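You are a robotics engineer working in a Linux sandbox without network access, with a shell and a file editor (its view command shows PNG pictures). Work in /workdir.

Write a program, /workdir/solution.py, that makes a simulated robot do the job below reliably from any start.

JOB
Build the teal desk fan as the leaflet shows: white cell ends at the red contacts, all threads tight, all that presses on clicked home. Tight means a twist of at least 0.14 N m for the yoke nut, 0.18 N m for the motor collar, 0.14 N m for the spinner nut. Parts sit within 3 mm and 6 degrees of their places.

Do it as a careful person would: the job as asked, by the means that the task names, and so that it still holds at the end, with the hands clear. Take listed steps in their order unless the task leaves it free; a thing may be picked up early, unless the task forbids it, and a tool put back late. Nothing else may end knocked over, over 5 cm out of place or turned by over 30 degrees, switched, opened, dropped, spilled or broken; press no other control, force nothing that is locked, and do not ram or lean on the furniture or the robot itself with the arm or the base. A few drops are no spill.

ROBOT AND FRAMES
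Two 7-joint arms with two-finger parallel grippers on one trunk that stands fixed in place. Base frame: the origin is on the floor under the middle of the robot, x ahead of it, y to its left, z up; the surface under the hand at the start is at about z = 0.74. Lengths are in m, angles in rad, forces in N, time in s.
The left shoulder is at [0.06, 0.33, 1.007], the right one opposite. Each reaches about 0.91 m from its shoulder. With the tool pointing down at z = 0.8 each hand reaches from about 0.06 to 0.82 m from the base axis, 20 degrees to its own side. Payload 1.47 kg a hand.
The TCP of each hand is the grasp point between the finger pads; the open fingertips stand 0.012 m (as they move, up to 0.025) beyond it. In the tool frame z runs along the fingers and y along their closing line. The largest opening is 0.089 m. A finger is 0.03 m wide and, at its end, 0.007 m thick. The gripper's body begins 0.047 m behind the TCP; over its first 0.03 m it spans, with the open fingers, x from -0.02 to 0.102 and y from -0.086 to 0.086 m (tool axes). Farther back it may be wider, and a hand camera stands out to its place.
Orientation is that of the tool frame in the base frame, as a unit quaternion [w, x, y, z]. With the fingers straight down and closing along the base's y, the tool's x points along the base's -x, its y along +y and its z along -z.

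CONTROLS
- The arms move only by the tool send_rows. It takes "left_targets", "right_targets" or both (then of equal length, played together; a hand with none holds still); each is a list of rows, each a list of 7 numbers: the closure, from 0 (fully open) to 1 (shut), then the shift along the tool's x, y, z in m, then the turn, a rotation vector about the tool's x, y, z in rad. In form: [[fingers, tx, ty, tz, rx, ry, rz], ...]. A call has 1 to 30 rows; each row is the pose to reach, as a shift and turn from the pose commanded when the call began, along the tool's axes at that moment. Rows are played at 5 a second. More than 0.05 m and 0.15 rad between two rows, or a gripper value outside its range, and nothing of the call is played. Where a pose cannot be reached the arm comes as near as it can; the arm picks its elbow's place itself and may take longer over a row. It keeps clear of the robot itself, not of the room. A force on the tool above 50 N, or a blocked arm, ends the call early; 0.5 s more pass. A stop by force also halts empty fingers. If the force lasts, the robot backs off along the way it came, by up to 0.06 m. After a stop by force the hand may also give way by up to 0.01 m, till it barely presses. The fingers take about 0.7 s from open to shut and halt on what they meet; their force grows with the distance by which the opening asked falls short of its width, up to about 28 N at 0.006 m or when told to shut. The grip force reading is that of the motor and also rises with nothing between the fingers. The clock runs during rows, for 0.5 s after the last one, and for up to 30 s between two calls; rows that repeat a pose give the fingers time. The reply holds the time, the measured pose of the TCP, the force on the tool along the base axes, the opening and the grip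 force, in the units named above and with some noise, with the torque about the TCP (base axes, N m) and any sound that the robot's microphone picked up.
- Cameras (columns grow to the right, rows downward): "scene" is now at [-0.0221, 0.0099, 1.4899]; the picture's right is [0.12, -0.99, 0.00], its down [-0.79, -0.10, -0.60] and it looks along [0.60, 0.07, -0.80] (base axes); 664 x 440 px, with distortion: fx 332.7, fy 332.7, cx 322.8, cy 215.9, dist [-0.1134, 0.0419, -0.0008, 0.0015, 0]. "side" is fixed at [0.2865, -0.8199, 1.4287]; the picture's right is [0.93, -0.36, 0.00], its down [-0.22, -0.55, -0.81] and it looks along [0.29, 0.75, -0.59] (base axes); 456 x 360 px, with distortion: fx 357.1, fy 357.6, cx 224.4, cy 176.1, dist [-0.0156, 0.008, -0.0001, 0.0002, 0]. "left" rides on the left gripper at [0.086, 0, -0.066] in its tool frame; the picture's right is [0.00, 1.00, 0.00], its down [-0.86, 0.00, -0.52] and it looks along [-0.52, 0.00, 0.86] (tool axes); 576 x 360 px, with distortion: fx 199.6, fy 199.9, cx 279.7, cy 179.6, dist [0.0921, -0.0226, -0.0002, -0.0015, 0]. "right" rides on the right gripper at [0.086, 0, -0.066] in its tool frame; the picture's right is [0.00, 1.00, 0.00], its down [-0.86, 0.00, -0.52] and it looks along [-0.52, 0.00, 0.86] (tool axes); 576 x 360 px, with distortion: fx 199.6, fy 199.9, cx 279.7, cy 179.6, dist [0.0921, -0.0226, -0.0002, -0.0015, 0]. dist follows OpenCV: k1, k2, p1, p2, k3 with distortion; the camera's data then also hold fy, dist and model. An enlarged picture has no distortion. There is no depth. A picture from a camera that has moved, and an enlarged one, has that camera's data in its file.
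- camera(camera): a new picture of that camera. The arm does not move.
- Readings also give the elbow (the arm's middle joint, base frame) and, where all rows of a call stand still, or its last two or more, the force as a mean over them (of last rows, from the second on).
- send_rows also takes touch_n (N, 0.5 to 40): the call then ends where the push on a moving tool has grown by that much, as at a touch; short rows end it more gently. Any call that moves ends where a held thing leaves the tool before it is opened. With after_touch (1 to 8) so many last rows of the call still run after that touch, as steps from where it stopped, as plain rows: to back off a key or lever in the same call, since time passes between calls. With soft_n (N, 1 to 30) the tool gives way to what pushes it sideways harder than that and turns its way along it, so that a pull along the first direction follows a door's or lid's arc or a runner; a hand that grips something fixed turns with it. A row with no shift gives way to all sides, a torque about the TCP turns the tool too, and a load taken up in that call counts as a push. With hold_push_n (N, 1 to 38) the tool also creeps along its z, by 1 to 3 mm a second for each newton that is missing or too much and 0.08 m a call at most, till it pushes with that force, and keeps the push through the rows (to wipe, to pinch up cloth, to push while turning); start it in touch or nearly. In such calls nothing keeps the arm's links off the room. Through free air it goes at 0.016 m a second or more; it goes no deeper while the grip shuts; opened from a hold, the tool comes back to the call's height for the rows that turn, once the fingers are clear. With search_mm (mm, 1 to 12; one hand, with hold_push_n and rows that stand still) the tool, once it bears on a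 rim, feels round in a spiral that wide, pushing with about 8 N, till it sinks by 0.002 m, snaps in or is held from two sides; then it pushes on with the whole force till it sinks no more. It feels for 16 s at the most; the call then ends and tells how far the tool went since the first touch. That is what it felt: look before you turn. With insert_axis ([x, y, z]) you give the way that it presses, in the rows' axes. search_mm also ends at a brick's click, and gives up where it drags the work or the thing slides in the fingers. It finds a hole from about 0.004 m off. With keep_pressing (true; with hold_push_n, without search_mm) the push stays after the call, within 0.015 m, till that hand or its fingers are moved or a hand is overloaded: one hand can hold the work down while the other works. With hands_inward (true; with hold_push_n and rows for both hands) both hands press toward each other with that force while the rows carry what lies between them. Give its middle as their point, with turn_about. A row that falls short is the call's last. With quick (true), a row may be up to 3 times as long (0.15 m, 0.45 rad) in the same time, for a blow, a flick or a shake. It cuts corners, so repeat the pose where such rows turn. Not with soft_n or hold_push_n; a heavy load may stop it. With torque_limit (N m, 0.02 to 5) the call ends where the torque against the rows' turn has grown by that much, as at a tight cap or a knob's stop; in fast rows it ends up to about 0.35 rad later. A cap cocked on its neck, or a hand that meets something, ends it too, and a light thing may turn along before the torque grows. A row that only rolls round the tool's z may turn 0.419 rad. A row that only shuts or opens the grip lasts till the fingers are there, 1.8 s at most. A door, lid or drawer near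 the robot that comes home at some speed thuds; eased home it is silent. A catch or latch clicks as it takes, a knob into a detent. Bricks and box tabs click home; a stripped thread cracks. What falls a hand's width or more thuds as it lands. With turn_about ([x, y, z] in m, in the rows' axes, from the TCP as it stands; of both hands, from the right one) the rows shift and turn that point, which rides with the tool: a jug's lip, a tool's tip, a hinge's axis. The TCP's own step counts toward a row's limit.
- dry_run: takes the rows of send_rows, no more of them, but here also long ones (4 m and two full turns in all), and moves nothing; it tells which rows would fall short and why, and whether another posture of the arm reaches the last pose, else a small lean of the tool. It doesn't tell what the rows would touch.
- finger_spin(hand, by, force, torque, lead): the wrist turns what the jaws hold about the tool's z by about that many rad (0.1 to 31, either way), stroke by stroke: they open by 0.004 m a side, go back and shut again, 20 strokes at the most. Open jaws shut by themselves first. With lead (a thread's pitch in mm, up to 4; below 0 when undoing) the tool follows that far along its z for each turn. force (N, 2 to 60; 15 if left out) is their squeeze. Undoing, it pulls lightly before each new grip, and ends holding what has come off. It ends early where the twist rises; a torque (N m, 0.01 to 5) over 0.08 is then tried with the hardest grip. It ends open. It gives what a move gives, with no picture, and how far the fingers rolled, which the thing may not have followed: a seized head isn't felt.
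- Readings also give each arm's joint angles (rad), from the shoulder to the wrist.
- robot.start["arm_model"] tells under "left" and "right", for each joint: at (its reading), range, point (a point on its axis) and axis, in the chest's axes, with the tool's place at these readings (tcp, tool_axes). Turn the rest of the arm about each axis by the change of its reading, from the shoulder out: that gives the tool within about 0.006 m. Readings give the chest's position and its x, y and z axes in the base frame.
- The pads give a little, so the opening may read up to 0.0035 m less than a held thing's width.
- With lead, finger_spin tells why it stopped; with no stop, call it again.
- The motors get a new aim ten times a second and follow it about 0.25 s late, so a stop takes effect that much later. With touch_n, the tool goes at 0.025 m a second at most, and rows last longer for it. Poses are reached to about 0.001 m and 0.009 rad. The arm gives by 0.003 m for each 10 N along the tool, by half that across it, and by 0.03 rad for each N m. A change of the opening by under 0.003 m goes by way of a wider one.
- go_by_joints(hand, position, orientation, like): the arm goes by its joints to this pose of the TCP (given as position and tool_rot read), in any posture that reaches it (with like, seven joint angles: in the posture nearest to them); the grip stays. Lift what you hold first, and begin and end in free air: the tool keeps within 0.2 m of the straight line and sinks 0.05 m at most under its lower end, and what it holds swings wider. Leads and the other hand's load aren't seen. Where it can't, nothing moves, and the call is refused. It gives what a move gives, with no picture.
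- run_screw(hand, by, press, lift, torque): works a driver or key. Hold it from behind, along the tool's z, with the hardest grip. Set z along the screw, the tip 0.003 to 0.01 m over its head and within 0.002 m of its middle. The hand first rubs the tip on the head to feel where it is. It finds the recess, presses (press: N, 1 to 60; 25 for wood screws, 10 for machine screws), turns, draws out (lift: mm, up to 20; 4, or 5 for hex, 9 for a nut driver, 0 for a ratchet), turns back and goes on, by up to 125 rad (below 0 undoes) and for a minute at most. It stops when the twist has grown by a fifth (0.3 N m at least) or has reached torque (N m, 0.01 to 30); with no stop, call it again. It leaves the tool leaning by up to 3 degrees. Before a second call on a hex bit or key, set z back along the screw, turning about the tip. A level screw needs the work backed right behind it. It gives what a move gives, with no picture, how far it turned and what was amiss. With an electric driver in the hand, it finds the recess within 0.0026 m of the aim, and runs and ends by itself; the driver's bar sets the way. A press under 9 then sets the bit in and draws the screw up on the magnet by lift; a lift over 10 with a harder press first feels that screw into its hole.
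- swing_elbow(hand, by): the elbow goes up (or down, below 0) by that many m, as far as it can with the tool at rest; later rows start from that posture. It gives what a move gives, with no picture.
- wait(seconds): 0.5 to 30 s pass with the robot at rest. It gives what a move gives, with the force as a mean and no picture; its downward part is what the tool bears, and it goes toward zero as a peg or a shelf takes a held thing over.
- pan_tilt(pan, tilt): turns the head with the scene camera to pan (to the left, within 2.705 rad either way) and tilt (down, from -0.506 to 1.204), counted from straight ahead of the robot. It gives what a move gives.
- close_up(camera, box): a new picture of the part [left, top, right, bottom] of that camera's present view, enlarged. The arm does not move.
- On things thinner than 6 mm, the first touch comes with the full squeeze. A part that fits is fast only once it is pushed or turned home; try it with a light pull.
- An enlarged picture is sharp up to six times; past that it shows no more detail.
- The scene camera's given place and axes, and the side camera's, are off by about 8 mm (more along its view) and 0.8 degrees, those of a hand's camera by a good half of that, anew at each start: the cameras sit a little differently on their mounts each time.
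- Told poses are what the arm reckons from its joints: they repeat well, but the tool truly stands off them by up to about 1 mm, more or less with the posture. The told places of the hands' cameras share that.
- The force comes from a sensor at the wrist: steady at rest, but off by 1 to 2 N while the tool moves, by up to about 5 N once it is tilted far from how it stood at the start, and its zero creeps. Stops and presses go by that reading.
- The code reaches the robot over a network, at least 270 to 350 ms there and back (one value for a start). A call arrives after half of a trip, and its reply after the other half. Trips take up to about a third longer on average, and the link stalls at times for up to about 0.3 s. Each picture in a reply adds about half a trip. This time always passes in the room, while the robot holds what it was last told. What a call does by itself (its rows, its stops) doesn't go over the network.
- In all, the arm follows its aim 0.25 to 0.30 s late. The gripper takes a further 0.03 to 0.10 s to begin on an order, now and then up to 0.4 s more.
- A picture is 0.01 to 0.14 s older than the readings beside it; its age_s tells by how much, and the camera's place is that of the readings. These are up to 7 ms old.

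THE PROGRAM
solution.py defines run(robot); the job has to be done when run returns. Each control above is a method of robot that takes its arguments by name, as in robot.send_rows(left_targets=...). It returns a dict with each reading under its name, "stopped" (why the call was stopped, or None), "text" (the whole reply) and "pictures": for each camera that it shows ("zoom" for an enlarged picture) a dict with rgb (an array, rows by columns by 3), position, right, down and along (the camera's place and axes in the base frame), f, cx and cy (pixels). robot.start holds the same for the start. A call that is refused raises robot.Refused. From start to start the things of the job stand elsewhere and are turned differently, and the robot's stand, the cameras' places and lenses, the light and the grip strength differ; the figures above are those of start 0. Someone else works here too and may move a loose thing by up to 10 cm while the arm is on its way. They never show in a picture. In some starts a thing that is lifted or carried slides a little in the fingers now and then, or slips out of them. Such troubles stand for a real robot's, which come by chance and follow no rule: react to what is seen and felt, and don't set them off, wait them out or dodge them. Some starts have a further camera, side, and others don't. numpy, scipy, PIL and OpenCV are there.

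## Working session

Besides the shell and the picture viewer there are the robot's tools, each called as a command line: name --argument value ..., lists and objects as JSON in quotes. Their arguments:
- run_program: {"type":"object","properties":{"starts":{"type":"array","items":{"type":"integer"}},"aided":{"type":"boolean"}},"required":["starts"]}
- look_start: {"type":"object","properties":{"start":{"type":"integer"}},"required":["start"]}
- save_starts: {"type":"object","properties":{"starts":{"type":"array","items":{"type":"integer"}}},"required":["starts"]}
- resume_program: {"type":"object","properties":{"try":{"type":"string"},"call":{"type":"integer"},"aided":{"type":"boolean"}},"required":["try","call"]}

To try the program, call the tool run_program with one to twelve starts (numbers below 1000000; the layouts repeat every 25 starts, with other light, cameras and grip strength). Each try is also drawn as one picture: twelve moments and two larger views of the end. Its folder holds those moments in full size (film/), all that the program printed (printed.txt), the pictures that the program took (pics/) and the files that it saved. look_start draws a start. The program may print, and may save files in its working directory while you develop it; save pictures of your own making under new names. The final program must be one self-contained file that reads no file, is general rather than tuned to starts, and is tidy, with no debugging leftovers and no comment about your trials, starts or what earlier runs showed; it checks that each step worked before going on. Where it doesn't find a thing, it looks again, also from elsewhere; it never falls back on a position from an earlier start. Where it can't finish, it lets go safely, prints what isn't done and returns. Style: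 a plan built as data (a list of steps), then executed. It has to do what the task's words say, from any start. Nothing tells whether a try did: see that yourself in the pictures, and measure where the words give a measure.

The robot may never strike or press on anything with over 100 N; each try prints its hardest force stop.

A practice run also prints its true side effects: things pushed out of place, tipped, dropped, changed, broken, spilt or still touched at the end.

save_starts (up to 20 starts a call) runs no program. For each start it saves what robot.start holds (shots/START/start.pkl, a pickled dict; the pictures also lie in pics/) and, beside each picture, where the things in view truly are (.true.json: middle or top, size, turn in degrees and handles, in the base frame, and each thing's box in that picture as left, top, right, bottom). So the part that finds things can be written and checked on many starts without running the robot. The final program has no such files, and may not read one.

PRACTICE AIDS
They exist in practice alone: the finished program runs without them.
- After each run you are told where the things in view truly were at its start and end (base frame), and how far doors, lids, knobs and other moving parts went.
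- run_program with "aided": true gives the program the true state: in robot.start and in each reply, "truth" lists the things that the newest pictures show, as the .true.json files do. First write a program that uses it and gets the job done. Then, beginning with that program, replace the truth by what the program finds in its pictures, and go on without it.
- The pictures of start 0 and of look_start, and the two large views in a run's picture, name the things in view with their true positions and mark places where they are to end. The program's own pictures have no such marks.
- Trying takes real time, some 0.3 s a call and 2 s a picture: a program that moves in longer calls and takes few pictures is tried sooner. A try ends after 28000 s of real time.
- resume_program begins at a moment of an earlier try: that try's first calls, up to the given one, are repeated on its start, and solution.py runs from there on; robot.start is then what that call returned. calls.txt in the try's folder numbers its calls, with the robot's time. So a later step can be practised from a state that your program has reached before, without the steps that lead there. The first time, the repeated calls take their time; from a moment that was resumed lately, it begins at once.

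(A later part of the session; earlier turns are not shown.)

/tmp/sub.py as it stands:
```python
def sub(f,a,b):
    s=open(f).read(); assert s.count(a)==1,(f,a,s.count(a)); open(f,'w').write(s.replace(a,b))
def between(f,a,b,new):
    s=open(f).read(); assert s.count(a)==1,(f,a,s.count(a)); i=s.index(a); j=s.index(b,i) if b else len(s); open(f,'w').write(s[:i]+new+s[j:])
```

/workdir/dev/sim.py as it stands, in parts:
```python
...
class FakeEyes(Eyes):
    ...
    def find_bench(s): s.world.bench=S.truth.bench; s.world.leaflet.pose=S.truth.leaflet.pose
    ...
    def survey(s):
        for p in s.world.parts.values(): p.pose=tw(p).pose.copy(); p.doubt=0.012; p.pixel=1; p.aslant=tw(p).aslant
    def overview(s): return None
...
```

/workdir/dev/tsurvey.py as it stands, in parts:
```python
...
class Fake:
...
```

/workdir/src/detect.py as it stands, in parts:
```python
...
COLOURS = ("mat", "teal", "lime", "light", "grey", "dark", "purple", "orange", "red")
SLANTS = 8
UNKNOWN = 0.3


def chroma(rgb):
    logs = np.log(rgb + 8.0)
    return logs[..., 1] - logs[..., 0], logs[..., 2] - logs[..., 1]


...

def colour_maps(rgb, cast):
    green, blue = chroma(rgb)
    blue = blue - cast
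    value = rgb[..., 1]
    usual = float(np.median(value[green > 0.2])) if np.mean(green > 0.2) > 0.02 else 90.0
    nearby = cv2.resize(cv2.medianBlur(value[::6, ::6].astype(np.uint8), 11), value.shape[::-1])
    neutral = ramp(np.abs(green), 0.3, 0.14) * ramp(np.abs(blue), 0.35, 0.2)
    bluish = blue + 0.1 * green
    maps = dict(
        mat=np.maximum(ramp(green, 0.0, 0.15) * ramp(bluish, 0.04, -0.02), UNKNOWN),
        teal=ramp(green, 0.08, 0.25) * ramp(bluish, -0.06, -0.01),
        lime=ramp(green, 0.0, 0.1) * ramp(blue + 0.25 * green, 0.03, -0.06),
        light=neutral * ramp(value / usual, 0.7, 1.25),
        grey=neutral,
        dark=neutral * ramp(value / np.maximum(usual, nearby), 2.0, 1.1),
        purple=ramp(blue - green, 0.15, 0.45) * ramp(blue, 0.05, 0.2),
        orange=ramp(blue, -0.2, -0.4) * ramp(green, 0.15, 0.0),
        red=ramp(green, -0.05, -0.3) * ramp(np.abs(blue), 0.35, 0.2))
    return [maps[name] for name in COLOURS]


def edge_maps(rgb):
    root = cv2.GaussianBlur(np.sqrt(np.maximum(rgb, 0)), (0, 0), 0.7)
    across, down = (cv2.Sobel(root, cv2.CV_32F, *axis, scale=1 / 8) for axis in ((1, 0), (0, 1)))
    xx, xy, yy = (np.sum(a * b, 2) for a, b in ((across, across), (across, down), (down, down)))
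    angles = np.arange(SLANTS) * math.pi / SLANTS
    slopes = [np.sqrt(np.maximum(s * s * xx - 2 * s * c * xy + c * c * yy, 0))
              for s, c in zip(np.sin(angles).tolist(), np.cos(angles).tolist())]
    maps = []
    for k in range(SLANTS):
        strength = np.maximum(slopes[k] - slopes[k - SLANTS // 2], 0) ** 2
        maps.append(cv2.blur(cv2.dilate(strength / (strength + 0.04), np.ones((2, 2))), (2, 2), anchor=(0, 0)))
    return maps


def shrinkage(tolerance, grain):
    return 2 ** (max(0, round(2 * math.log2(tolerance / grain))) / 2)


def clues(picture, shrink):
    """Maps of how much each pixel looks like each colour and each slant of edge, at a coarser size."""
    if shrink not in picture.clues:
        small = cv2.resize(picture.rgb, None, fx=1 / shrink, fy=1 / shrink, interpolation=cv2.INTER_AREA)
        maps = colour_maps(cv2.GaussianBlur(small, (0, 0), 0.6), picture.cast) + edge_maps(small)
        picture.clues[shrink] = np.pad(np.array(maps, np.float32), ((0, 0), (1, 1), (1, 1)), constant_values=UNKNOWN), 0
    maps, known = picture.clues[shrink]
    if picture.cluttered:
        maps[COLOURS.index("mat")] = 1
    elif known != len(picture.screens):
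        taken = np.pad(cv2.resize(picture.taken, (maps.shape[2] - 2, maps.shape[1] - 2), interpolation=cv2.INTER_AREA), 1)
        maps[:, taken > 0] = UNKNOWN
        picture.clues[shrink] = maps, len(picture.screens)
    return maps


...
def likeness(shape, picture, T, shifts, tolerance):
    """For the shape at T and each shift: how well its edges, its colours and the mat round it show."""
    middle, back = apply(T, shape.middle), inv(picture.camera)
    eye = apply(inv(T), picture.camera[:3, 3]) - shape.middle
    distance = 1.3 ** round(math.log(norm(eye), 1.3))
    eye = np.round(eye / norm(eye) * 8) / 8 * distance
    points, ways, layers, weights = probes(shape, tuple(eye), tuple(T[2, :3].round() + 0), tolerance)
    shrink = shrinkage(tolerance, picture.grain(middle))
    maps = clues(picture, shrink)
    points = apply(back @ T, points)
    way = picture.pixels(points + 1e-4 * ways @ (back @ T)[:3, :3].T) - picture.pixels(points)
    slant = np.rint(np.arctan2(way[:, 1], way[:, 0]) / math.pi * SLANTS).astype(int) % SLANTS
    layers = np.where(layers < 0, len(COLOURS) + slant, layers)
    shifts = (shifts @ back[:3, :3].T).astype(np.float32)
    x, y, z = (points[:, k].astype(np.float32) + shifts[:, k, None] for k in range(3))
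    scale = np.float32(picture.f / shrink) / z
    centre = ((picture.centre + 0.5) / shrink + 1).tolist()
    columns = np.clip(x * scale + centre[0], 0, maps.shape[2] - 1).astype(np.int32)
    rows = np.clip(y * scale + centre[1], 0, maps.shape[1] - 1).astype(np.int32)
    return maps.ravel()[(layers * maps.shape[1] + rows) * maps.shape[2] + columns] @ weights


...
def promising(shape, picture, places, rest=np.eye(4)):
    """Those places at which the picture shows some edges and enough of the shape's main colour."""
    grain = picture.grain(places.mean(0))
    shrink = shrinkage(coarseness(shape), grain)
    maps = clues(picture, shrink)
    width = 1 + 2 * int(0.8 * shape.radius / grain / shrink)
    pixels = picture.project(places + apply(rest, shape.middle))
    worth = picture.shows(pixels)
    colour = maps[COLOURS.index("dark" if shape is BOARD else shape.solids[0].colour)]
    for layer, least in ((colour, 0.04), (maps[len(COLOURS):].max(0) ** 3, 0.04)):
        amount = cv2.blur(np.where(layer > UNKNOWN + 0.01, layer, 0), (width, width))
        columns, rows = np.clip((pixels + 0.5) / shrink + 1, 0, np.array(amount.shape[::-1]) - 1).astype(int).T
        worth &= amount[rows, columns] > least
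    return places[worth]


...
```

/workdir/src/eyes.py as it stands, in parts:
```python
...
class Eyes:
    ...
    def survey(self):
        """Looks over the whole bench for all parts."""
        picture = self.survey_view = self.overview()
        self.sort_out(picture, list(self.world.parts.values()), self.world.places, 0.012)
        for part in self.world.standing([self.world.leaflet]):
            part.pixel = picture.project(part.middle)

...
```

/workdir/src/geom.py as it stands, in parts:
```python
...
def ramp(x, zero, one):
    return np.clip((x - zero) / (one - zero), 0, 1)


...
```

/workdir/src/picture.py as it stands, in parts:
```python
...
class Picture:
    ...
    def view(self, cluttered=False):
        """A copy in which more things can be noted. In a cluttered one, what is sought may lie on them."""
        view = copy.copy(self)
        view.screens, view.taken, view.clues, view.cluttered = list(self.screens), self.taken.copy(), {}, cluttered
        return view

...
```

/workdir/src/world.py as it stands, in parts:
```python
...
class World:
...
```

run_program --starts '[38,39,40,41,42,44,45,46,47,48,49,34]' --aided true

```text
start 38: the program ran to its end; ended at 13 s after 10 calls; force stops 0; side effects: none; picture: runs/024_start38/film.png
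truly, at the start (base frame, m): desk fan base middle [0.6, 0.09, 0.75], turned -90.0 degrees; steel weight middle [0.691, -0.017, 0.75], turned 178.0 degrees; steel weight middle [0.829, -0.224, 0.75], turned 10.0 degrees; fan yoke middle [0.757, -0.202, 0.795], turned -79.0 degrees; fan drum middle [0.705, 0.304, 0.766], turned -93.0 degrees; fan motor middle [0.294, -0.021, 0.767], turned 156.0 degrees; desk fan impeller middle [0.471, 0.48, 0.749], turned -8.0 degrees; fan cell middle [0.455, -0.128, 0.749], turned -102.0 degrees; fan cell middle [0.586, -0.068, 0.757], turned 82.0 degrees; dial board middle [0.382, -0.105, 0.758], turned -163.0 degrees; base shell middle [0.543, 0.281, 0.765], turned 90.0 degrees; control knob middle [0.462, 0.159, 0.747], turned -54.0 degrees; control knob middle [0.534, -0.317, 0.747], turned 15.0 degrees; yoke nut middle [0.409, 0.022, 0.748], turned -89.0 degrees; pivot clip middle [0.666, -0.168, 0.747], turned -148.0 degrees; pivot clip middle [0.666, -0.237, 0.747], turned -72.0 degrees
truly, at the end (base frame, m): desk fan base middle [0.6, 0.09, 0.75], turned -90.0 degrees; steel weight middle [0.691, -0.017, 0.75], turned 178.0 degrees; steel weight middle [0.829, -0.224, 0.75], turned 10.0 degrees; fan yoke middle [0.757, -0.202, 0.795], turned -79.0 degrees; fan drum middle [0.705, 0.304, 0.766], turned -93.0 degrees; fan motor middle [0.294, -0.021, 0.767], turned 156.0 degrees; desk fan impeller middle [0.471, 0.48, 0.749], turned -8.0 degrees; fan cell middle [0.455, -0.128, 0.749], turned -102.0 degrees; fan cell middle [0.586, -0.068, 0.757], turned 82.0 degrees; dial board middle [0.382, -0.105, 0.758], turned -163.0 degrees; base shell middle [0.543, 0.281, 0.765], turned 90.0 degrees; control knob middle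 [0.462, 0.159, 0.747], turned -54.0 degrees; control knob middle [0.534, -0.317, 0.747], turned 15.0 degrees; yoke nut middle [0.409, 0.022, 0.748], turned -89.0 degrees; pivot clip middle [0.666, -0.168, 0.747], turned -148.0 degrees; pivot clip middle [0.666, -0.237, 0.747], turned -72.0 degrees
Not done: base, weight, weight, cell, cell, dial board, shell, knob, knob, yoke, yoke nut, drum, clip, clip, motor, motor collar, impeller, spinner nut, yoke square on the shell, grille, cap.
calls 10 real 230 cpu 45

start 39: the program ran to its end; ended at 13 s after 10 calls; force stops 0; side effects: none; picture: runs/024_start39/film.png
truly, at the start (base frame, m): desk fan base middle [0.579, 0.106, 0.75], turned -89.0 degrees; steel weight middle [0.572, 0.223, 0.75], turned 169.0 degrees; steel weight middle [0.683, -0.312, 0.75], turned -130.0 degrees; fan yoke middle [0.746, -0.293, 0.795], turned -89.0 degrees; fan drum middle [0.708, 0.312, 0.766], turned -97.0 degrees; fan motor middle [0.538, -0.261, 0.767], turned 159.0 degrees; desk fan impeller middle [0.469, 0.459, 0.749], turned 133.0 degrees; fan cell middle [0.589, -0.08, 0.755], turned -57.0 degrees; fan cell middle [0.459, -0.204, 0.749], turned 22.0 degrees; dial board middle [0.439, -0.038, 0.758], turned 86.0 degrees; base shell middle [0.378, 0.233, 0.765], turned 9.0 degrees; control knob middle [0.791, 0.034, 0.747], turned 110.0 degrees; control knob middle [0.871, -0.271, 0.747], turned 12.0 degrees; yoke nut middle [0.665, -0.018, 0.748], turned 111.0 degrees; pivot clip middle [0.595, -0.303, 0.747], turned -76.0 degrees; pivot clip middle [0.593, -0.356, 0.747], turned 44.0 degrees
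truly, at the end (base frame, m): desk fan base middle [0.579, 0.106, 0.75], turned -89.0 degrees; steel weight middle [0.572, 0.223, 0.75], turned 169.0 degrees; steel weight middle [0.683, -0.312, 0.75], turned -130.0 degrees; fan yoke middle [0.746, -0.293, 0.795], turned -89.0 degrees; fan drum middle [0.708, 0.312, 0.766], turned -97.0 degrees; fan motor middle [0.538, -0.261, 0.767], turned 159.0 degrees; desk fan impeller middle [0.469, 0.459, 0.749], turned 133.0 degrees; fan cell middle [0.589, -0.08, 0.755], turned -57.0 degrees; fan cell middle [0.459, -0.204, 0.749], turned 22.0 degrees; dial board middle [0.439, -0.038, 0.758], turned 86.0 degrees; base shell middle [0.378, 0.233, 0.765], turned 9.0 degrees; control knob middle [0.791, 0.034, 0.747], turned 110.0 degrees; control knob middle [0.871, -0.271, 0.747], turned 12.0 degrees; yoke nut middle [0.665, -0.018, 0.748], turned 111.0 degrees; pivot clip middle [0.595, -0.303, 0.747], turned -76.0 degrees; pivot clip middle [0.593, -0.356, 0.747], turned 44.0 degrees
Not done: base, weight, weight, cell, cell, dial board, shell, knob, knob, yoke, yoke nut, drum, clip, clip, motor, motor collar, impeller, spinner nut, yoke square on the shell, grille, cap.
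calls 10 real 229 cpu 43

start 40: the program ran to its end; ended at 14 s after 10 calls; force stops 0; side effects: none; picture: runs/024_start40/film.png
truly, at the start (base frame, m): desk fan base middle [0.606, 0.194, 0.75], turned -93.0 degrees; steel weight middle [0.732, 0.029, 0.75], turned -63.0 degrees; steel weight middle [0.454, 0.058, 0.75], turned 72.0 degrees; fan yoke middle [0.757, -0.205, 0.795], turned -87.0 degrees; fan drum middle [0.718, 0.381, 0.766], turned -82.0 degrees; fan motor middle [0.632, -0.165, 0.767], turned -1.0 degrees; desk fan impeller middle [0.436, 0.468, 0.749], turned 23.0 degrees; fan cell middle [0.477, 0.124, 0.749], turned -112.0 degrees; fan cell middle [0.434, -0.015, 0.749], turned 74.0 degrees; dial board middle [0.311, -0.074, 0.758], turned -26.0 degrees; base shell middle [0.414, 0.267, 0.765], turned 122.0 degrees; control knob middle [0.558, 0.299, 0.747], turned 3.0 degrees; control knob middle [0.658, -0.267, 0.747], turned 104.0 degrees; yoke nut middle [0.702, -0.17, 0.748], turned -115.0 degrees; pivot clip middle [0.568, -0.163, 0.747], turned 142.0 degrees; pivot clip middle [0.314, 0.024, 0.747], turned 154.0 degrees
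truly, at the end (base frame, m): desk fan base middle [0.606, 0.194, 0.75], turned -93.0 degrees; steel weight middle [0.732, 0.029, 0.75], turned -63.0 degrees; steel weight middle [0.454, 0.058, 0.75], turned 72.0 degrees; fan yoke middle [0.757, -0.205, 0.795], turned -87.0 degrees; fan drum middle [0.718, 0.381, 0.766], turned -82.0 degrees; fan motor middle [0.632, -0.165, 0.767], turned -1.0 degrees; desk fan impeller middle [0.436, 0.468, 0.749], turned 23.0 degrees; fan cell middle [0.477, 0.124, 0.749], turned -112.0 degrees; fan cell middle [0.434, -0.015, 0.749], turned 74.0 degrees; dial board middle [0.311, -0.074, 0.758], turned -26.0 degrees; base shell middle [0.414, 0.267, 0.765], turned 122.0 degrees; control knob middle [0.558, 0.299, 0.747], turned 3.0 degrees; control knob middle [0.658, -0.267, 0.747], turned 104.0 degrees; yoke nut middle [0.702, -0.17, 0.748], turned -115.0 degrees; pivot clip middle [0.568, -0.163, 0.747], turned 142.0 degrees; pivot clip middle [0.314, 0.024, 0.747], turned 154.0 degrees
Not done: base, weight, weight, cell, cell, dial board, shell, knob, knob, yoke, yoke nut, drum, clip, clip, motor, motor collar, impeller, spinner nut, yoke square on the shell, grille, cap.
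calls 10 real 244 cpu 46

start 41: the program did not end by itself; ended at 13 s after 10 calls; force stops 0; side effects: none; picture: runs/024_start41/film.png
truly, at the start (base frame, m): desk fan base middle [0.603, -0.031, 0.75], turned -91.0 degrees; steel weight middle [0.395, -0.237, 0.75], turned 31.0 degrees; steel weight middle [0.659, -0.473, 0.75], turned -84.0 degrees; fan yoke middle [0.756, -0.306, 0.795], turned -83.0 degrees; fan drum middle [0.724, 0.198, 0.766], turned -87.0 degrees; fan motor middle [0.74, -0.042, 0.767], turned -73.0 degrees; desk fan impeller middle [0.549, 0.379, 0.749], turned 26.0 degrees; fan cell middle [0.625, -0.312, 0.749], turned -155.0 degrees; fan cell middle [0.423, -0.106, 0.749], turned -19.0 degrees; dial board middle [0.508, -0.08, 0.758], turned 86.0 degrees; base shell middle [0.408, 0.08, 0.765], turned -24.0 degrees; control knob middle [0.52, -0.351, 0.747], turned 38.0 degrees; control knob middle [0.555, 0.119, 0.747], turned -65.0 degrees; yoke nut middle [0.507, -0.462, 0.748], turned -95.0 degrees; pivot clip middle [0.671, -0.265, 0.747], turned 29.0 degrees; pivot clip middle [0.66, -0.512, 0.747], turned 128.0 degrees
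truly, at the end (base frame, m): desk fan base middle [0.603, -0.031, 0.75], turned -91.0 degrees; steel weight middle [0.395, -0.237, 0.75], turned 31.0 degrees; steel weight middle [0.659, -0.473, 0.75], turned -84.0 degrees; fan yoke middle [0.756, -0.306, 0.795], turned -83.0 degrees; fan drum middle [0.724, 0.198, 0.766], turned -87.0 degrees; fan motor middle [0.74, -0.042, 0.767], turned -73.0 degrees; desk fan impeller middle [0.549, 0.379, 0.749], turned 26.0 degrees; fan cell middle [0.625, -0.312, 0.749], turned -155.0 degrees; fan cell middle [0.423, -0.106, 0.749], turned -19.0 degrees; dial board middle [0.508, -0.08, 0.758], turned 86.0 degrees; base shell middle [0.408, 0.08, 0.765], turned -24.0 degrees; control knob middle [0.52, -0.351, 0.747], turned 38.0 degrees; control knob middle [0.555, 0.119, 0.747], turned -65.0 degrees; yoke nut middle [0.507, -0.462, 0.748], turned -95.0 degrees; pivot clip middle [0.671, -0.265, 0.747], turned 29.0 degrees; pivot clip middle [0.66, -0.512, 0.747], turned 128.0 degrees

start 42: the program ran to its end; ended at 14 s after 10 calls; force stops 0; side effects: none; picture: runs/024_start42/film.png
truly, at the start (base frame, m): desk fan base middle [0.6, 0.09, 0.75], turned -90.0 degrees; steel weight middle [0.473, 0.112, 0.75], turned 140.0 degrees; steel weight middle [0.419, -0.034, 0.75], turned 90.0 degrees; fan yoke middle [0.793, -0.282, 0.795], turned -113.0 degrees; fan drum middle [0.74, 0.265, 0.766], turned -90.0 degrees; fan motor middle [0.416, -0.083, 0.767], turned -30.0 degrees; desk fan impeller middle [0.591, 0.525, 0.749], turned 129.0 degrees; fan cell middle [0.583, -0.065, 0.755], turned -75.0 degrees; fan cell middle [0.494, -0.011, 0.749], turned -80.0 degrees; dial board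 middle [0.671, -0.032, 0.758], turned -5.0 degrees; base shell middle [0.525, 0.269, 0.765], turned 128.0 degrees; control knob middle [0.746, -0.129, 0.747], turned -155.0 degrees; control knob middle [0.489, -0.123, 0.747], turned 4.0 degrees; yoke nut middle [0.624, -0.297, 0.748], turned 6.0 degrees; pivot clip middle [0.733, 0.017, 0.747], turned 99.0 degrees; pivot clip middle [0.623, -0.148, 0.747], turned 118.0 degrees
truly, at the end (base frame, m): desk fan base middle [0.6, 0.09, 0.75], turned -90.0 degrees; steel weight middle [0.473, 0.112, 0.75], turned 140.0 degrees; steel weight middle [0.419, -0.034, 0.75], turned 90.0 degrees; fan yoke middle [0.793, -0.282, 0.795], turned -113.0 degrees; fan drum middle [0.74, 0.265, 0.766], turned -90.0 degrees; fan motor middle [0.416, -0.083, 0.767], turned -30.0 degrees; desk fan impeller middle [0.591, 0.525, 0.749], turned 129.0 degrees; fan cell middle [0.583, -0.065, 0.755], turned -75.0 degrees; fan cell middle [0.494, -0.011, 0.749], turned -80.0 degrees; dial board middle [0.671, -0.032, 0.758], turned -5.0 degrees; base shell middle [0.525, 0.269, 0.765], turned 128.0 degrees; control knob middle [0.746, -0.129, 0.747], turned -155.0 degrees; control knob middle [0.489, -0.123, 0.747], turned 4.0 degrees; yoke nut middle [0.624, -0.297, 0.748], turned 6.0 degrees; pivot clip middle [0.733, 0.017, 0.747], turned 99.0 degrees; pivot clip middle [0.623, -0.148, 0.747], turned 118.0 degrees
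Not done: base, weight, weight, cell, cell, dial board, shell, knob, knob, yoke, yoke nut, drum, clip, clip, motor, motor collar, impeller, spinner nut, yoke square on the shell, grille, cap.
calls 10 real 237 cpu 41

start 44: the program ran to its end; ended at 13 s after 10 calls; force stops 0; side effects: none; picture: runs/024_start44/film.png
truly, at the start (base frame, m): desk fan base middle [0.603, -0.008, 0.75], turned -87.0 degrees; steel weight middle [0.448, -0.001, 0.75], turned 125.0 degrees; steel weight middle [0.5, -0.382, 0.75], turned -164.0 degrees; fan yoke middle [0.769, -0.291, 0.795], turned -83.0 degrees; fan drum middle [0.731, 0.172, 0.766], turned -83.0 degrees; fan motor middle [0.637, -0.288, 0.767], turned -78.0 degrees; desk fan impeller middle [0.573, 0.235, 0.749], turned -90.0 degrees; fan cell middle [0.397, -0.161, 0.749], turned -80.0 degrees; fan cell middle [0.466, -0.067, 0.749], turned 146.0 degrees; dial board middle [0.69, -0.49, 0.758], turned -168.0 degrees; base shell middle [0.394, 0.135, 0.765], turned 69.0 degrees; control knob middle [0.595, 0.15, 0.747], turned 156.0 degrees; control knob middle [0.456, -0.438, 0.747], turned -39.0 degrees; yoke nut middle [0.619, -0.129, 0.748], turned 100.0 degrees; pivot clip middle [0.706, -0.141, 0.747], turned -177.0 degrees; pivot clip middle [0.566, -0.36, 0.747], turned 69.0 degrees
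truly, at the end (base frame, m): desk fan base middle [0.603, -0.008, 0.75], turned -87.0 degrees; steel weight middle [0.448, -0.001, 0.75], turned 125.0 degrees; steel weight middle [0.5, -0.382, 0.75], turned -164.0 degrees; fan yoke middle [0.769, -0.291, 0.795], turned -83.0 degrees; fan drum middle [0.731, 0.172, 0.766], turned -83.0 degrees; fan motor middle [0.637, -0.288, 0.767], turned -78.0 degrees; desk fan impeller middle [0.573, 0.235, 0.749], turned -90.0 degrees; fan cell middle [0.397, -0.161, 0.749], turned -80.0 degrees; fan cell middle [0.466, -0.067, 0.749], turned 146.0 degrees; dial board middle [0.69, -0.49, 0.758], turned -168.0 degrees; base shell middle [0.394, 0.135, 0.765], turned 69.0 degrees; control knob middle [0.595, 0.15, 0.747], turned 156.0 degrees; control knob middle [0.456, -0.438, 0.747], turned -39.0 degrees; yoke nut middle [0.619, -0.129, 0.748], turned 100.0 degrees; pivot clip middle [0.706, -0.141, 0.747], turned -177.0 degrees; pivot clip middle [0.566, -0.36, 0.747], turned 69.0 degrees
Not done: base, weight, weight, cell, cell, dial board, shell, knob, knob, yoke, yoke nut, drum, clip, clip, motor, motor collar, impeller, spinner nut, yoke square on the shell, grille, cap.
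calls 10 real 209 cpu 39

start 45: the program ran to its end; ended at 12 s after 10 calls; force stops 0; side effects: none; picture: runs/024_start45/film.png
truly, at the start (base frame, m): desk fan base middle [0.623, 0.005, 0.75], turned -92.0 degrees; steel weight middle [0.445, -0.191, 0.75], turned -146.0 degrees; steel weight middle [0.747, -0.207, 0.75], turned 49.0 degrees; fan yoke middle [0.65, -0.278, 0.795], turned -107.0 degrees; fan drum middle [0.668, 0.205, 0.766], turned -95.0 degrees; fan motor middle [0.731, -0.105, 0.767], turned -89.0 degrees; desk fan impeller middle [0.502, 0.413, 0.749], turned 93.0 degrees; fan cell middle [0.54, -0.18, 0.754], turned -105.0 degrees; fan cell middle [0.666, -0.104, 0.749], turned -169.0 degrees; dial board middle [0.574, -0.408, 0.758], turned -151.0 degrees; base shell middle [0.441, 0.115, 0.765], turned 29.0 degrees; control knob middle [0.512, -0.093, 0.747], turned 141.0 degrees; control knob middle [0.423, -0.032, 0.747], turned 151.0 degrees; yoke nut middle [0.369, -0.299, 0.748], turned 6.0 degrees; pivot clip middle [0.777, -0.089, 0.747], turned 129.0 degrees; pivot clip middle [0.575, -0.469, 0.747], turned -105.0 degrees
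truly, at the end (base frame, m): desk fan base middle [0.623, 0.005, 0.75], turned -92.0 degrees; steel weight middle [0.445, -0.191, 0.75], turned -146.0 degrees; steel weight middle [0.747, -0.207, 0.75], turned 49.0 degrees; fan yoke middle [0.65, -0.278, 0.795], turned -107.0 degrees; fan drum middle [0.668, 0.205, 0.766], turned -95.0 degrees; fan motor middle [0.731, -0.105, 0.767], turned -89.0 degrees; desk fan impeller middle [0.502, 0.413, 0.749], turned 93.0 degrees; fan cell middle [0.54, -0.18, 0.754], turned -105.0 degrees; fan cell middle [0.666, -0.104, 0.749], turned -169.0 degrees; dial board middle [0.574, -0.408, 0.758], turned -151.0 degrees; base shell middle [0.441, 0.115, 0.765], turned 29.0 degrees; control knob middle [0.512, -0.093, 0.747], turned 141.0 degrees; control knob middle [0.423, -0.032, 0.747], turned 151.0 degrees; yoke nut middle [0.369, -0.299, 0.748], turned 6.0 degrees; pivot clip middle [0.777, -0.089, 0.747], turned 129.0 degrees; pivot clip middle [0.575, -0.469, 0.747], turned -105.0 degrees
Not done: base, weight, weight, cell, cell, dial board, shell, knob, knob, yoke, yoke nut, drum, clip, clip, motor, motor collar, impeller, spinner nut, yoke square on the shell, grille, cap.
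calls 10 real 211 cpu 36

start 46: the program ran to its end; ended at 13 s after 10 calls; force stops 0; side effects: none; picture: runs/024_start46/film.png
truly, at the start (base frame, m): desk fan base middle [0.61, 0.172, 0.75], turned -73.0 degrees; steel weight middle [0.489, 0.228, 0.75], turned -15.0 degrees; steel weight middle [0.523, -0.069, 0.75], turned 124.0 degrees; fan yoke middle [0.762, -0.097, 0.795], turned -87.0 degrees; fan drum middle [0.736, 0.366, 0.766], turned -89.0 degrees; fan motor middle [0.396, 0.07, 0.767], turned 99.0 degrees; desk fan impeller middle [0.51, 0.572, 0.749], turned 110.0 degrees; fan cell middle [0.549, 0.025, 0.755], turned -88.0 degrees; fan cell middle [0.515, 0.024, 0.755], turned -88.0 degrees; dial board middle [0.622, -0.047, 0.758], turned 178.0 degrees; base shell middle [0.53, 0.383, 0.765], turned 81.0 degrees; control knob middle [0.757, 0.016, 0.747], turned 134.0 degrees; control knob middle [0.488, 0.146, 0.747], turned -150.0 degrees; yoke nut middle [0.77, -0.245, 0.748], turned 59.0 degrees; pivot clip middle [0.584, -0.17, 0.747], turned 152.0 degrees; pivot clip middle [0.351, -0.116, 0.747], turned -83.0 degrees
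truly, at the end (base frame, m): desk fan base middle [0.61, 0.172, 0.75], turned -73.0 degrees; steel weight middle [0.489, 0.228, 0.75], turned -15.0 degrees; steel weight middle [0.523, -0.069, 0.75], turned 124.0 degrees; fan yoke middle [0.762, -0.097, 0.795], turned -87.0 degrees; fan drum middle [0.736, 0.366, 0.766], turned -89.0 degrees; fan motor middle [0.396, 0.07, 0.767], turned 99.0 degrees; desk fan impeller middle [0.51, 0.572, 0.749], turned 110.0 degrees; fan cell middle [0.549, 0.025, 0.755], turned -88.0 degrees; fan cell middle [0.515, 0.024, 0.755], turned -88.0 degrees; dial board middle [0.622, -0.047, 0.758], turned 178.0 degrees; base shell middle [0.53, 0.383, 0.765], turned 81.0 degrees; control knob middle [0.757, 0.016, 0.747], turned 134.0 degrees; control knob middle [0.488, 0.146, 0.747], turned -150.0 degrees; yoke nut middle [0.77, -0.245, 0.748], turned 59.0 degrees; pivot clip middle [0.584, -0.17, 0.747], turned 152.0 degrees; pivot clip middle [0.351, -0.116, 0.747], turned -83.0 degrees
Not done: base, weight, weight, cell, cell, dial board, shell, knob, knob, yoke, yoke nut, drum, clip, clip, motor, motor collar, impeller, spinner nut, yoke square on the shell, grille, cap.
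calls 10 real 230 cpu 39

start 47: the program ran to its end; ended at 13 s after 10 calls; force stops 0; side effects: none; picture: runs/024_start47/film.png
truly, at the start (base frame, m): desk fan base middle [0.406, 0.024, 0.75], turned -170.0 degrees; steel weight middle [0.428, -0.383, 0.75], turned -31.0 degrees; steel weight middle [0.669, -0.413, 0.75], turned -101.0 degrees; fan yoke middle [0.751, -0.383, 0.795], turned -87.0 degrees; fan drum middle [0.669, 0.161, 0.766], turned -1.0 degrees; fan motor middle [0.633, 0.05, 0.767], turned -123.0 degrees; desk fan impeller middle [0.647, 0.352, 0.749], turned -152.0 degrees; fan cell middle [0.727, -0.115, 0.749], turned 135.0 degrees; fan cell middle [0.642, -0.112, 0.749], turned 80.0 degrees; dial board middle [0.862, -0.398, 0.758], turned 92.0 degrees; base shell middle [0.435, 0.203, 0.765], turned 13.0 degrees; control knob middle [0.66, -0.266, 0.747], turned -73.0 degrees; control knob middle [0.428, -0.186, 0.747], turned -143.0 degrees; yoke nut middle [0.752, -0.183, 0.748], turned -6.0 degrees; pivot clip middle [0.803, -0.384, 0.747], turned -2.0 degrees; pivot clip middle [0.682, -0.477, 0.747], turned 141.0 degrees
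truly, at the end (base frame, m): desk fan base middle [0.406, 0.024, 0.75], turned -170.0 degrees; steel weight middle [0.428, -0.383, 0.75], turned -31.0 degrees; steel weight middle [0.669, -0.413, 0.75], turned -101.0 degrees; fan yoke middle [0.751, -0.383, 0.795], turned -87.0 degrees; fan drum middle [0.669, 0.161, 0.766], turned -1.0 degrees; fan motor middle [0.633, 0.05, 0.767], turned -123.0 degrees; desk fan impeller middle [0.647, 0.352, 0.749], turned -152.0 degrees; fan cell middle [0.727, -0.115, 0.749], turned 135.0 degrees; fan cell middle [0.642, -0.112, 0.749], turned 80.0 degrees; dial board middle [0.862, -0.398, 0.758], turned 92.0 degrees; base shell middle [0.435, 0.203, 0.765], turned 13.0 degrees; control knob middle [0.66, -0.266, 0.747], turned -73.0 degrees; control knob middle [0.428, -0.186, 0.747], turned -143.0 degrees; yoke nut middle [0.752, -0.183, 0.748], turned -6.0 degrees; pivot clip middle [0.803, -0.384, 0.747], turned -2.0 degrees; pivot clip middle [0.682, -0.477, 0.747], turned 141.0 degrees
Not done: base, weight, weight, cell, cell, dial board, shell, knob, knob, yoke, yoke nut, drum, clip, clip, motor, motor collar, impeller, spinner nut, yoke square on the shell, grille, cap.
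calls 10 real 196 cpu 37

start 48: the program ran to its end; ended at 14 s after 10 calls; force stops 0; side effects: none; picture: runs/024_start48/film.png
truly, at the start (base frame, m): desk fan base middle [0.561, 0.08, 0.75], turned -91.0 degrees; steel weight middle [0.722, -0.036, 0.75], turned -102.0 degrees; steel weight middle [0.414, -0.233, 0.75], turned -81.0 degrees; fan yoke middle [0.749, -0.172, 0.795], turned -96.0 degrees; fan drum middle [0.743, 0.183, 0.766], turned -87.0 degrees; fan motor middle [0.694, -0.239, 0.767], turned 39.0 degrees; desk fan impeller middle [0.573, 0.47, 0.749], turned -129.0 degrees; fan cell middle [0.542, -0.171, 0.749], turned 45.0 degrees; fan cell middle [0.383, -0.127, 0.749], turned -71.0 degrees; dial board middle [0.445, -0.296, 0.758], turned -39.0 degrees; base shell middle [0.535, 0.276, 0.765], turned 72.0 degrees; control knob middle [0.408, 0.004, 0.747], turned -86.0 degrees; control knob middle [0.64, -0.21, 0.747], turned -20.0 degrees; yoke nut middle [0.539, -0.275, 0.748], turned -48.0 degrees; pivot clip middle [0.741, -0.292, 0.747], turned 175.0 degrees; pivot clip middle [0.387, 0.071, 0.747], turned -28.0 degrees
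truly, at the end (base frame, m): desk fan base middle [0.561, 0.08, 0.75], turned -91.0 degrees; steel weight middle [0.722, -0.036, 0.75], turned -102.0 degrees; steel weight middle [0.414, -0.233, 0.75], turned -81.0 degrees; fan yoke middle [0.749, -0.172, 0.795], turned -96.0 degrees; fan drum middle [0.743, 0.183, 0.766], turned -87.0 degrees; fan motor middle [0.694, -0.239, 0.767], turned 39.0 degrees; desk fan impeller middle [0.573, 0.47, 0.749], turned -129.0 degrees; fan cell middle [0.542, -0.171, 0.749], turned 45.0 degrees; fan cell middle [0.383, -0.127, 0.749], turned -71.0 degrees; dial board middle [0.445, -0.296, 0.758], turned -39.0 degrees; base shell middle [0.535, 0.276, 0.765], turned 72.0 degrees; control knob middle [0.408, 0.004, 0.747], turned -86.0 degrees; control knob middle [0.64, -0.21, 0.747], turned -20.0 degrees; yoke nut middle [0.539, -0.275, 0.748], turned -48.0 degrees; pivot clip middle [0.741, -0.292, 0.747], turned 175.0 degrees; pivot clip middle [0.387, 0.071, 0.747], turned -28.0 degrees
Not done: base, weight, weight, cell, cell, dial board, shell, knob, knob, yoke, yoke nut, drum, clip, clip, motor, motor collar, impeller, spinner nut, yoke square on the shell, grille, cap.
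calls 10 real 217 cpu 43

start 49: the program ran to its end; ended at 13 s after 10 calls; force stops 0; side effects: none; picture: runs/024_start49/film.png
truly, at the start (base frame, m): desk fan base middle [0.603, 0.005, 0.75], turned -90.0 degrees; steel weight middle [0.524, -0.321, 0.75], turned -40.0 degrees; steel weight middle [0.635, -0.121, 0.75], turned 34.0 degrees; fan yoke middle [0.759, -0.307, 0.795], turned -91.0 degrees; fan drum middle [0.712, 0.215, 0.766], turned -88.0 degrees; fan motor middle [0.81, -0.377, 0.767], turned -46.0 degrees; desk fan impeller middle [0.408, 0.41, 0.749], turned 176.0 degrees; fan cell middle [0.523, -0.17, 0.755], turned 170.0 degrees; fan cell middle [0.44, 0.067, 0.749], turned 5.0 degrees; dial board middle [0.609, -0.363, 0.758], turned -171.0 degrees; base shell middle [0.39, 0.186, 0.765], turned 175.0 degrees; control knob middle [0.539, -0.384, 0.747], turned 7.0 degrees; control knob middle [0.699, -0.214, 0.747], turned 53.0 degrees; yoke nut middle [0.776, -0.065, 0.748], turned 170.0 degrees; pivot clip middle [0.672, -0.431, 0.747], turned 142.0 degrees; pivot clip middle [0.723, -0.15, 0.747], turned 136.0 degrees
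truly, at the end (base frame, m): desk fan base middle [0.603, 0.005, 0.75], turned -90.0 degrees; steel weight middle [0.524, -0.321, 0.75], turned -40.0 degrees; steel weight middle [0.635, -0.121, 0.75], turned 34.0 degrees; fan yoke middle [0.759, -0.307, 0.795], turned -91.0 degrees; fan drum middle [0.712, 0.215, 0.766], turned -88.0 degrees; fan motor middle [0.81, -0.377, 0.767], turned -46.0 degrees; desk fan impeller middle [0.408, 0.41, 0.749], turned 176.0 degrees; fan cell middle [0.523, -0.17, 0.755], turned 170.0 degrees; fan cell middle [0.44, 0.067, 0.749], turned 5.0 degrees; dial board middle [0.609, -0.363, 0.758], turned -171.0 degrees; base shell middle [0.39, 0.186, 0.765], turned 175.0 degrees; control knob middle [0.539, -0.384, 0.747], turned 7.0 degrees; control knob middle [0.699, -0.214, 0.747], turned 53.0 degrees; yoke nut middle [0.776, -0.065, 0.748], turned 170.0 degrees; pivot clip middle [0.672, -0.431, 0.747], turned 142.0 degrees; pivot clip middle [0.723, -0.15, 0.747], turned 136.0 degrees
Not done: base, weight, weight, cell, cell, dial board, shell, knob, knob, yoke, yoke nut, drum, clip, clip, motor, motor collar, impeller, spinner nut, yoke square on the shell, grille, cap.
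calls 10 real 212 cpu 38

start 34: the program ran to its end; ended at 14 s after 10 calls; force stops 0; side effects: none; picture: runs/024_start34/film.png
truly, at the start (base frame, m): desk fan base middle [0.618, -0.023, 0.75], turned -124.0 degrees; steel weight middle [0.649, -0.17, 0.75], turned 37.0 degrees; steel weight middle [0.347, -0.371, 0.75], turned 33.0 degrees; fan yoke middle [0.754, -0.377, 0.795], turned -87.0 degrees; fan drum middle [0.732, 0.217, 0.766], turned -99.0 degrees; fan motor middle [0.359, -0.115, 0.767], turned 38.0 degrees; desk fan impeller middle [0.483, 0.346, 0.749], turned -1.0 degrees; fan cell middle [0.452, -0.046, 0.749], turned -89.0 degrees; fan cell middle [0.531, -0.228, 0.755], turned -68.0 degrees; dial board middle [0.368, -0.211, 0.758], turned -69.0 degrees; base shell middle [0.552, 0.168, 0.765], turned -79.0 degrees; control knob middle [0.594, -0.279, 0.747], turned -7.0 degrees; control knob middle [0.797, -0.032, 0.747], turned 137.0 degrees; yoke nut middle [0.688, -0.348, 0.748], turned 68.0 degrees; pivot clip middle [0.847, -0.382, 0.747], turned -11.0 degrees; pivot clip middle [0.656, -0.267, 0.747], turned 69.0 degrees
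truly, at the end (base frame, m): desk fan base middle [0.618, -0.023, 0.75], turned -124.0 degrees; steel weight middle [0.649, -0.17, 0.75], turned 37.0 degrees; steel weight middle [0.347, -0.371, 0.75], turned 33.0 degrees; fan yoke middle [0.754, -0.377, 0.795], turned -87.0 degrees; fan drum middle [0.732, 0.217, 0.766], turned -99.0 degrees; fan motor middle [0.359, -0.115, 0.767], turned 38.0 degrees; desk fan impeller middle [0.483, 0.346, 0.749], turned -1.0 degrees; fan cell middle [0.452, -0.046, 0.749], turned -89.0 degrees; fan cell middle [0.531, -0.228, 0.755], turned -68.0 degrees; dial board middle [0.368, -0.211, 0.758], turned -69.0 degrees; base shell middle [0.552, 0.168, 0.765], turned -79.0 degrees; control knob middle [0.594, -0.279, 0.747], turned -7.0 degrees; control knob middle [0.797, -0.032, 0.747], turned 137.0 degrees; yoke nut middle [0.688, -0.348, 0.748], turned 68.0 degrees; pivot clip middle [0.847, -0.382, 0.747], turned -11.0 degrees; pivot clip middle [0.656, -0.267, 0.747], turned 69.0 degrees
Not done: base, weight, weight, cell, cell, dial board, shell, knob, knob, yoke, yoke nut, drum, clip, clip, motor, motor collar, impeller, spinner nut, yoke square on the shell, grille, cap.
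calls 10 real 211 cpu 36
```

```bash
cd /workdir/runs; cat 024_start41/printed.txt | tail -3; ls 024_start41; cat /sys/fs/cgroup/memory.events /sys/fs/cgroup/memory.max /sys/fs/cgroup/memory.peak 2>/dev/null; dmesg 2>/dev/null | tail -5; free -m; cd ../dev; cat > /tmp/t.py <<'E'
import resource
R=lambda:resource.getrusage(0).ru_maxrss//1024
exec(open('/workdir/dev/tsurvey.py').read().split('for run in sys.argv')[0])
print('import',R())
r=Fake('024_start41'); w=World(); e=Eyes(r,w); e.find_bench(); print('bench',R())
o=e.overview(); print('overview',R(),o.rgb.shape); e.overview=lambda:o
def trace(*a): print(a[1],R(),end='; ')
e.survey(); print(R(),{k:v[0].nbytes//1e6 for k,v in o.clues.items()})
E
python /tmp/t.py
```

```text
calls.txt
ck_0.pkl
film
film.png
log.txt
pics
printed.txt
replies.txt
solution.py
               total        used        free      shared  buff/cache   available
Mem:            3984         372        3525          13         308        3611
Swap:              0           0           0
import 116
bench 158
overview 177 (689, 1594, 3)
base 258; shell 258; drum 383; grille 383; yoke 383; impeller 590; cell1 590; cell2 590; rack 590; weight1 590; weight2 590; nut 590; motor 590; clip1 590; board 590; knob1 590; cap 590; clip2 590; knob2 590; collar 590; spinner 590; 590 {4.0: 4.0, 5.656854249492381: 2.0, 2.0: 18.0, 2.8284271247461903: 9.0, 1.4142135623730951: 37.0, 1.0: 74.0}
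```

```bash
cd /workdir/src; PYTHONPATH=../dev python - <<'E'
from sub import *
between('detect.py','def colour_maps','def shrinkage','''def colour_maps(rgb, cast):
    """How much each pixel looks like each of the colours, in their order."""
    green, blue = chroma(rgb)
    blue -= cast
    value = rgb[..., 1]
    usual = float(np.median(value[green > 0.2])) if np.mean(green > 0.2) > 0.02 else 90.0
    nearby = cv2.resize(cv2.medianBlur(value[::6, ::6].astype(np.uint8), 11), value.shape[::-1])
    neutral = ramp(np.abs(green), 0.3, 0.14) * ramp(np.abs(blue), 0.35, 0.2)
    yield np.maximum(ramp(green, 0.0, 0.15) * ramp(blue + 0.1 * green, 0.04, -0.02), UNKNOWN / FULL)
    yield ramp(green, 0.08, 0.25) * ramp(blue + 0.1 * green, -0.06, -0.01)
    yield ramp(green, 0.0, 0.1) * ramp(blue + 0.25 * green, 0.03, -0.06)
    yield neutral * ramp(value / usual, 0.7, 1.25)
    yield neutral
    yield neutral * ramp(value / np.maximum(usual, nearby), 2.0, 1.1)
    yield ramp(blue - green, 0.15, 0.45) * ramp(blue, 0.05, 0.2)
    yield ramp(blue, -0.2, -0.4) * ramp(green, 0.15, 0.0)
    yield ramp(green, -0.05, -0.3) * ramp(np.abs(blue), 0.35, 0.2)


def edge_maps(rgb):
    """How much each pixel looks like an edge of each slant."""
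    xx = xy = yy = 0
    for channel in cv2.split(rgb):
        root = cv2.GaussianBlur(np.sqrt(np.maximum(channel, 0)), (0, 0), 0.7)
        across, down = (cv2.Sobel(root, cv2.CV_32F, *axis, scale=1 / 8) for axis in ((1, 0), (0, 1)))
        xx, xy, yy = xx + across * across, xy + across * down, yy + down * down
    for k in range(SLANTS):
        s, c = math.sin(k * math.pi / SLANTS), math.cos(k * math.pi / SLANTS)
        square = np.maximum(s * s * xx - 2 * s * c * xy + c * c * yy, 0)
        strength = np.maximum(np.sqrt(square) - np.sqrt(np.maximum(xx + yy - square, 0)), 0) ** 2
        yield cv2.blur(cv2.dilate(strength / (strength + 0.04), np.ones((2, 2))), (2, 2), anchor=(0, 0))


''')
sub('detect.py','UNKNOWN = 0.3\n','FULL, UNKNOWN = 250, 75\n')
sub('detect.py','''        maps = colour_maps(cv2.GaussianBlur(small, (0, 0), 0.6), picture.cast) + edge_maps(small)
        picture.clues[shrink] = np.pad(np.array(maps, np.float32), ((0, 0), (1, 1), (1, 1)), constant_values=UNKNOWN), 0
''','''        layers = itertools.chain(colour_maps(cv2.GaussianBlur(small, (0, 0), 0.6), picture.cast), edge_maps(small))
        maps = np.array([np.pad(np.uint8(layer * FULL + 0.5), 1, constant_values=UNKNOWN) for layer in layers])
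        picture.clues[shrink] = maps, 0
''')
sub('detect.py','maps[COLOURS.index("mat")] = 1','maps[COLOURS.index("mat")] = FULL')
sub('detect.py','''    return maps.ravel()[(layers * maps.shape[1] + rows) * maps.shape[2] + columns] @ weights''','''    return np.float32(maps.ravel()[(layers * maps.shape[1] + rows) * maps.shape[2] + columns]) @ np.float32(weights / FULL)''')
sub('detect.py','layers = np.where(layers < 0, len(COLOURS) + slant, layers)','layers = np.where(layers < 0, len(COLOURS) + slant, layers).astype(np.int32)')
sub('detect.py','''    for layer, least in ((colour, 0.04), (maps[len(COLOURS):].max(0) ** 3, 0.04)):
        amount = cv2.blur(np.where(layer > UNKNOWN + 0.01, layer, 0), (width, width))
        columns, rows = np.clip((pixels + 0.5) / shrink + 1, 0, np.array(amount.shape[::-1]) - 1).astype(int).T
        worth &= amount[rows, columns] > least
''','''    for layer in (np.float32(colour) / FULL, (np.float32(maps[len(COLOURS):].max(0)) / FULL) ** 3):
        amount = cv2.blur(layer * (layer > (UNKNOWN + 2) / FULL), (width, width))
        columns, rows = np.clip((pixels + 0.5) / shrink + 1, 0, np.array(amount.shape[::-1]) - 1).astype(int).T
        worth &= amount[rows, columns] > 0.04
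''')
sub('eyes.py','''        picture = self.survey_view = self.overview()
''','''        picture = self.overview()
        self.survey_view = picture.view()
''')
E
grep -n "UNKNOWN" *.py; cd ../dev; python /tmp/t.py; python mklay.py $(cd ../runs; ls -d 007_start{0,1,2,4,5,6,7,10,11} 021_* 024_* | grep -v 41)
```

```text
detect.py:9:FULL, UNKNOWN = 250, 75
detect.py:32:    yield np.maximum(ramp(green, 0.0, 0.15) * ramp(blue + 0.1 * green, 0.04, -0.02), UNKNOWN / FULL)
detect.py:66:        maps = np.array([np.pad(np.uint8(layer * FULL + 0.5), 1, constant_values=UNKNOWN) for layer in layers])
detect.py:73:        maps[:, taken > 0] = UNKNOWN
detect.py:202:        amount = cv2.blur(layer * (layer > (UNKNOWN + 2) / FULL), (width, width))
import 116
bench 140
overview 177 (689, 1594, 3)
base 194; shell 194; drum 238; grille 238; yoke 238; impeller 307; cell1 307; cell2 307; rack 307; weight1 307; weight2 307; nut 307; motor 307; clip1 307; board 307; knob1 307; cap 307; clip2 307; knob2 307; collar 307; spinner 307; 307 {4.0: 1.0, 5.656854249492381: 0.0, 2.0: 4.0, 2.8284271247461903: 2.0, 1.4142135623730951: 9.0, 1.0: 18.0}
007_start0 0 missing [] bias [ 5.61 12.13] bad {'motor': (array([ 2., 14.]), -15)}
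007_start1 1 missing [] bias [-6.38 -8.44] bad {}
007_start10 10 missing [] bias [  4.02 -18.67] bad {}
007_start11 11 missing [] bias [18.12 -4.04] bad {'motor': (array([20., -3.]), -6)}
007_start2 2 missing [] bias [2.32 6.72] bad {}
007_start4 4 missing [] bias [-19.02  12.82] bad {'impeller': (array([-32.,   7.]), 32)}
007_start5 5 missing [] bias [-7.29 -7.81] bad {}
007_start6 6 missing [] bias [-6.42 11.31] bad {}
007_start7 7 missing [] bias [-4.39  0.39] bad {}
021_start28 3 missing [] bias [-7.1  14.87] bad {}
021_start33 8 missing [] bias [8.44 4.09] bad {}
021_start37 12 missing ['cap'] bias [-5.84  2.4 ] bad {}
021_start43 18 missing [] bias [-7.07 11.38] bad {}
024_start34 9 missing [] bias [19.26  2.59] bad {}
024_start38 13 missing [] bias [  5.2  -11.24] bad {}
024_start39 14 missing [] bias [ 16.83 -16.21] bad {'yoke': (array([ 26., -25.]), -4), 'impeller': (array([ 8., -6.]), 31), 'knob2': (array([ 29., -25.]), 0), 'clip2': (array([ 19., -26.]), 8)}
024_start40 15 missing [] bias [-4.94 10.32] bad {'yoke': (array([-12.,  22.]), 0)}
024_start42 17 missing [] bias [ 7.74 -3.39] bad {}
024_start44 19 missing [] bias [-3.31 11.83] bad {}
024_start45 20 missing [] bias [-4.1   2.62] bad {'cell1': (array([-4.,  4.]), 7)}
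024_start46 21 missing ['rack'] bias [-2.54 -2.54] bad {}
024_start47 22 missing [] bias [8.54 0.66] bad {}
024_start48 23 missing [] bias [14.94 -5.47] bad {'impeller': (array([ 1., -4.]), 32)}
024_start49 24 missing [] bias [4.16 3.99] bad {'impeller': (array([-12.,  -2.]), 33), 'motor': (array([13.,  6.]), 12)}
```

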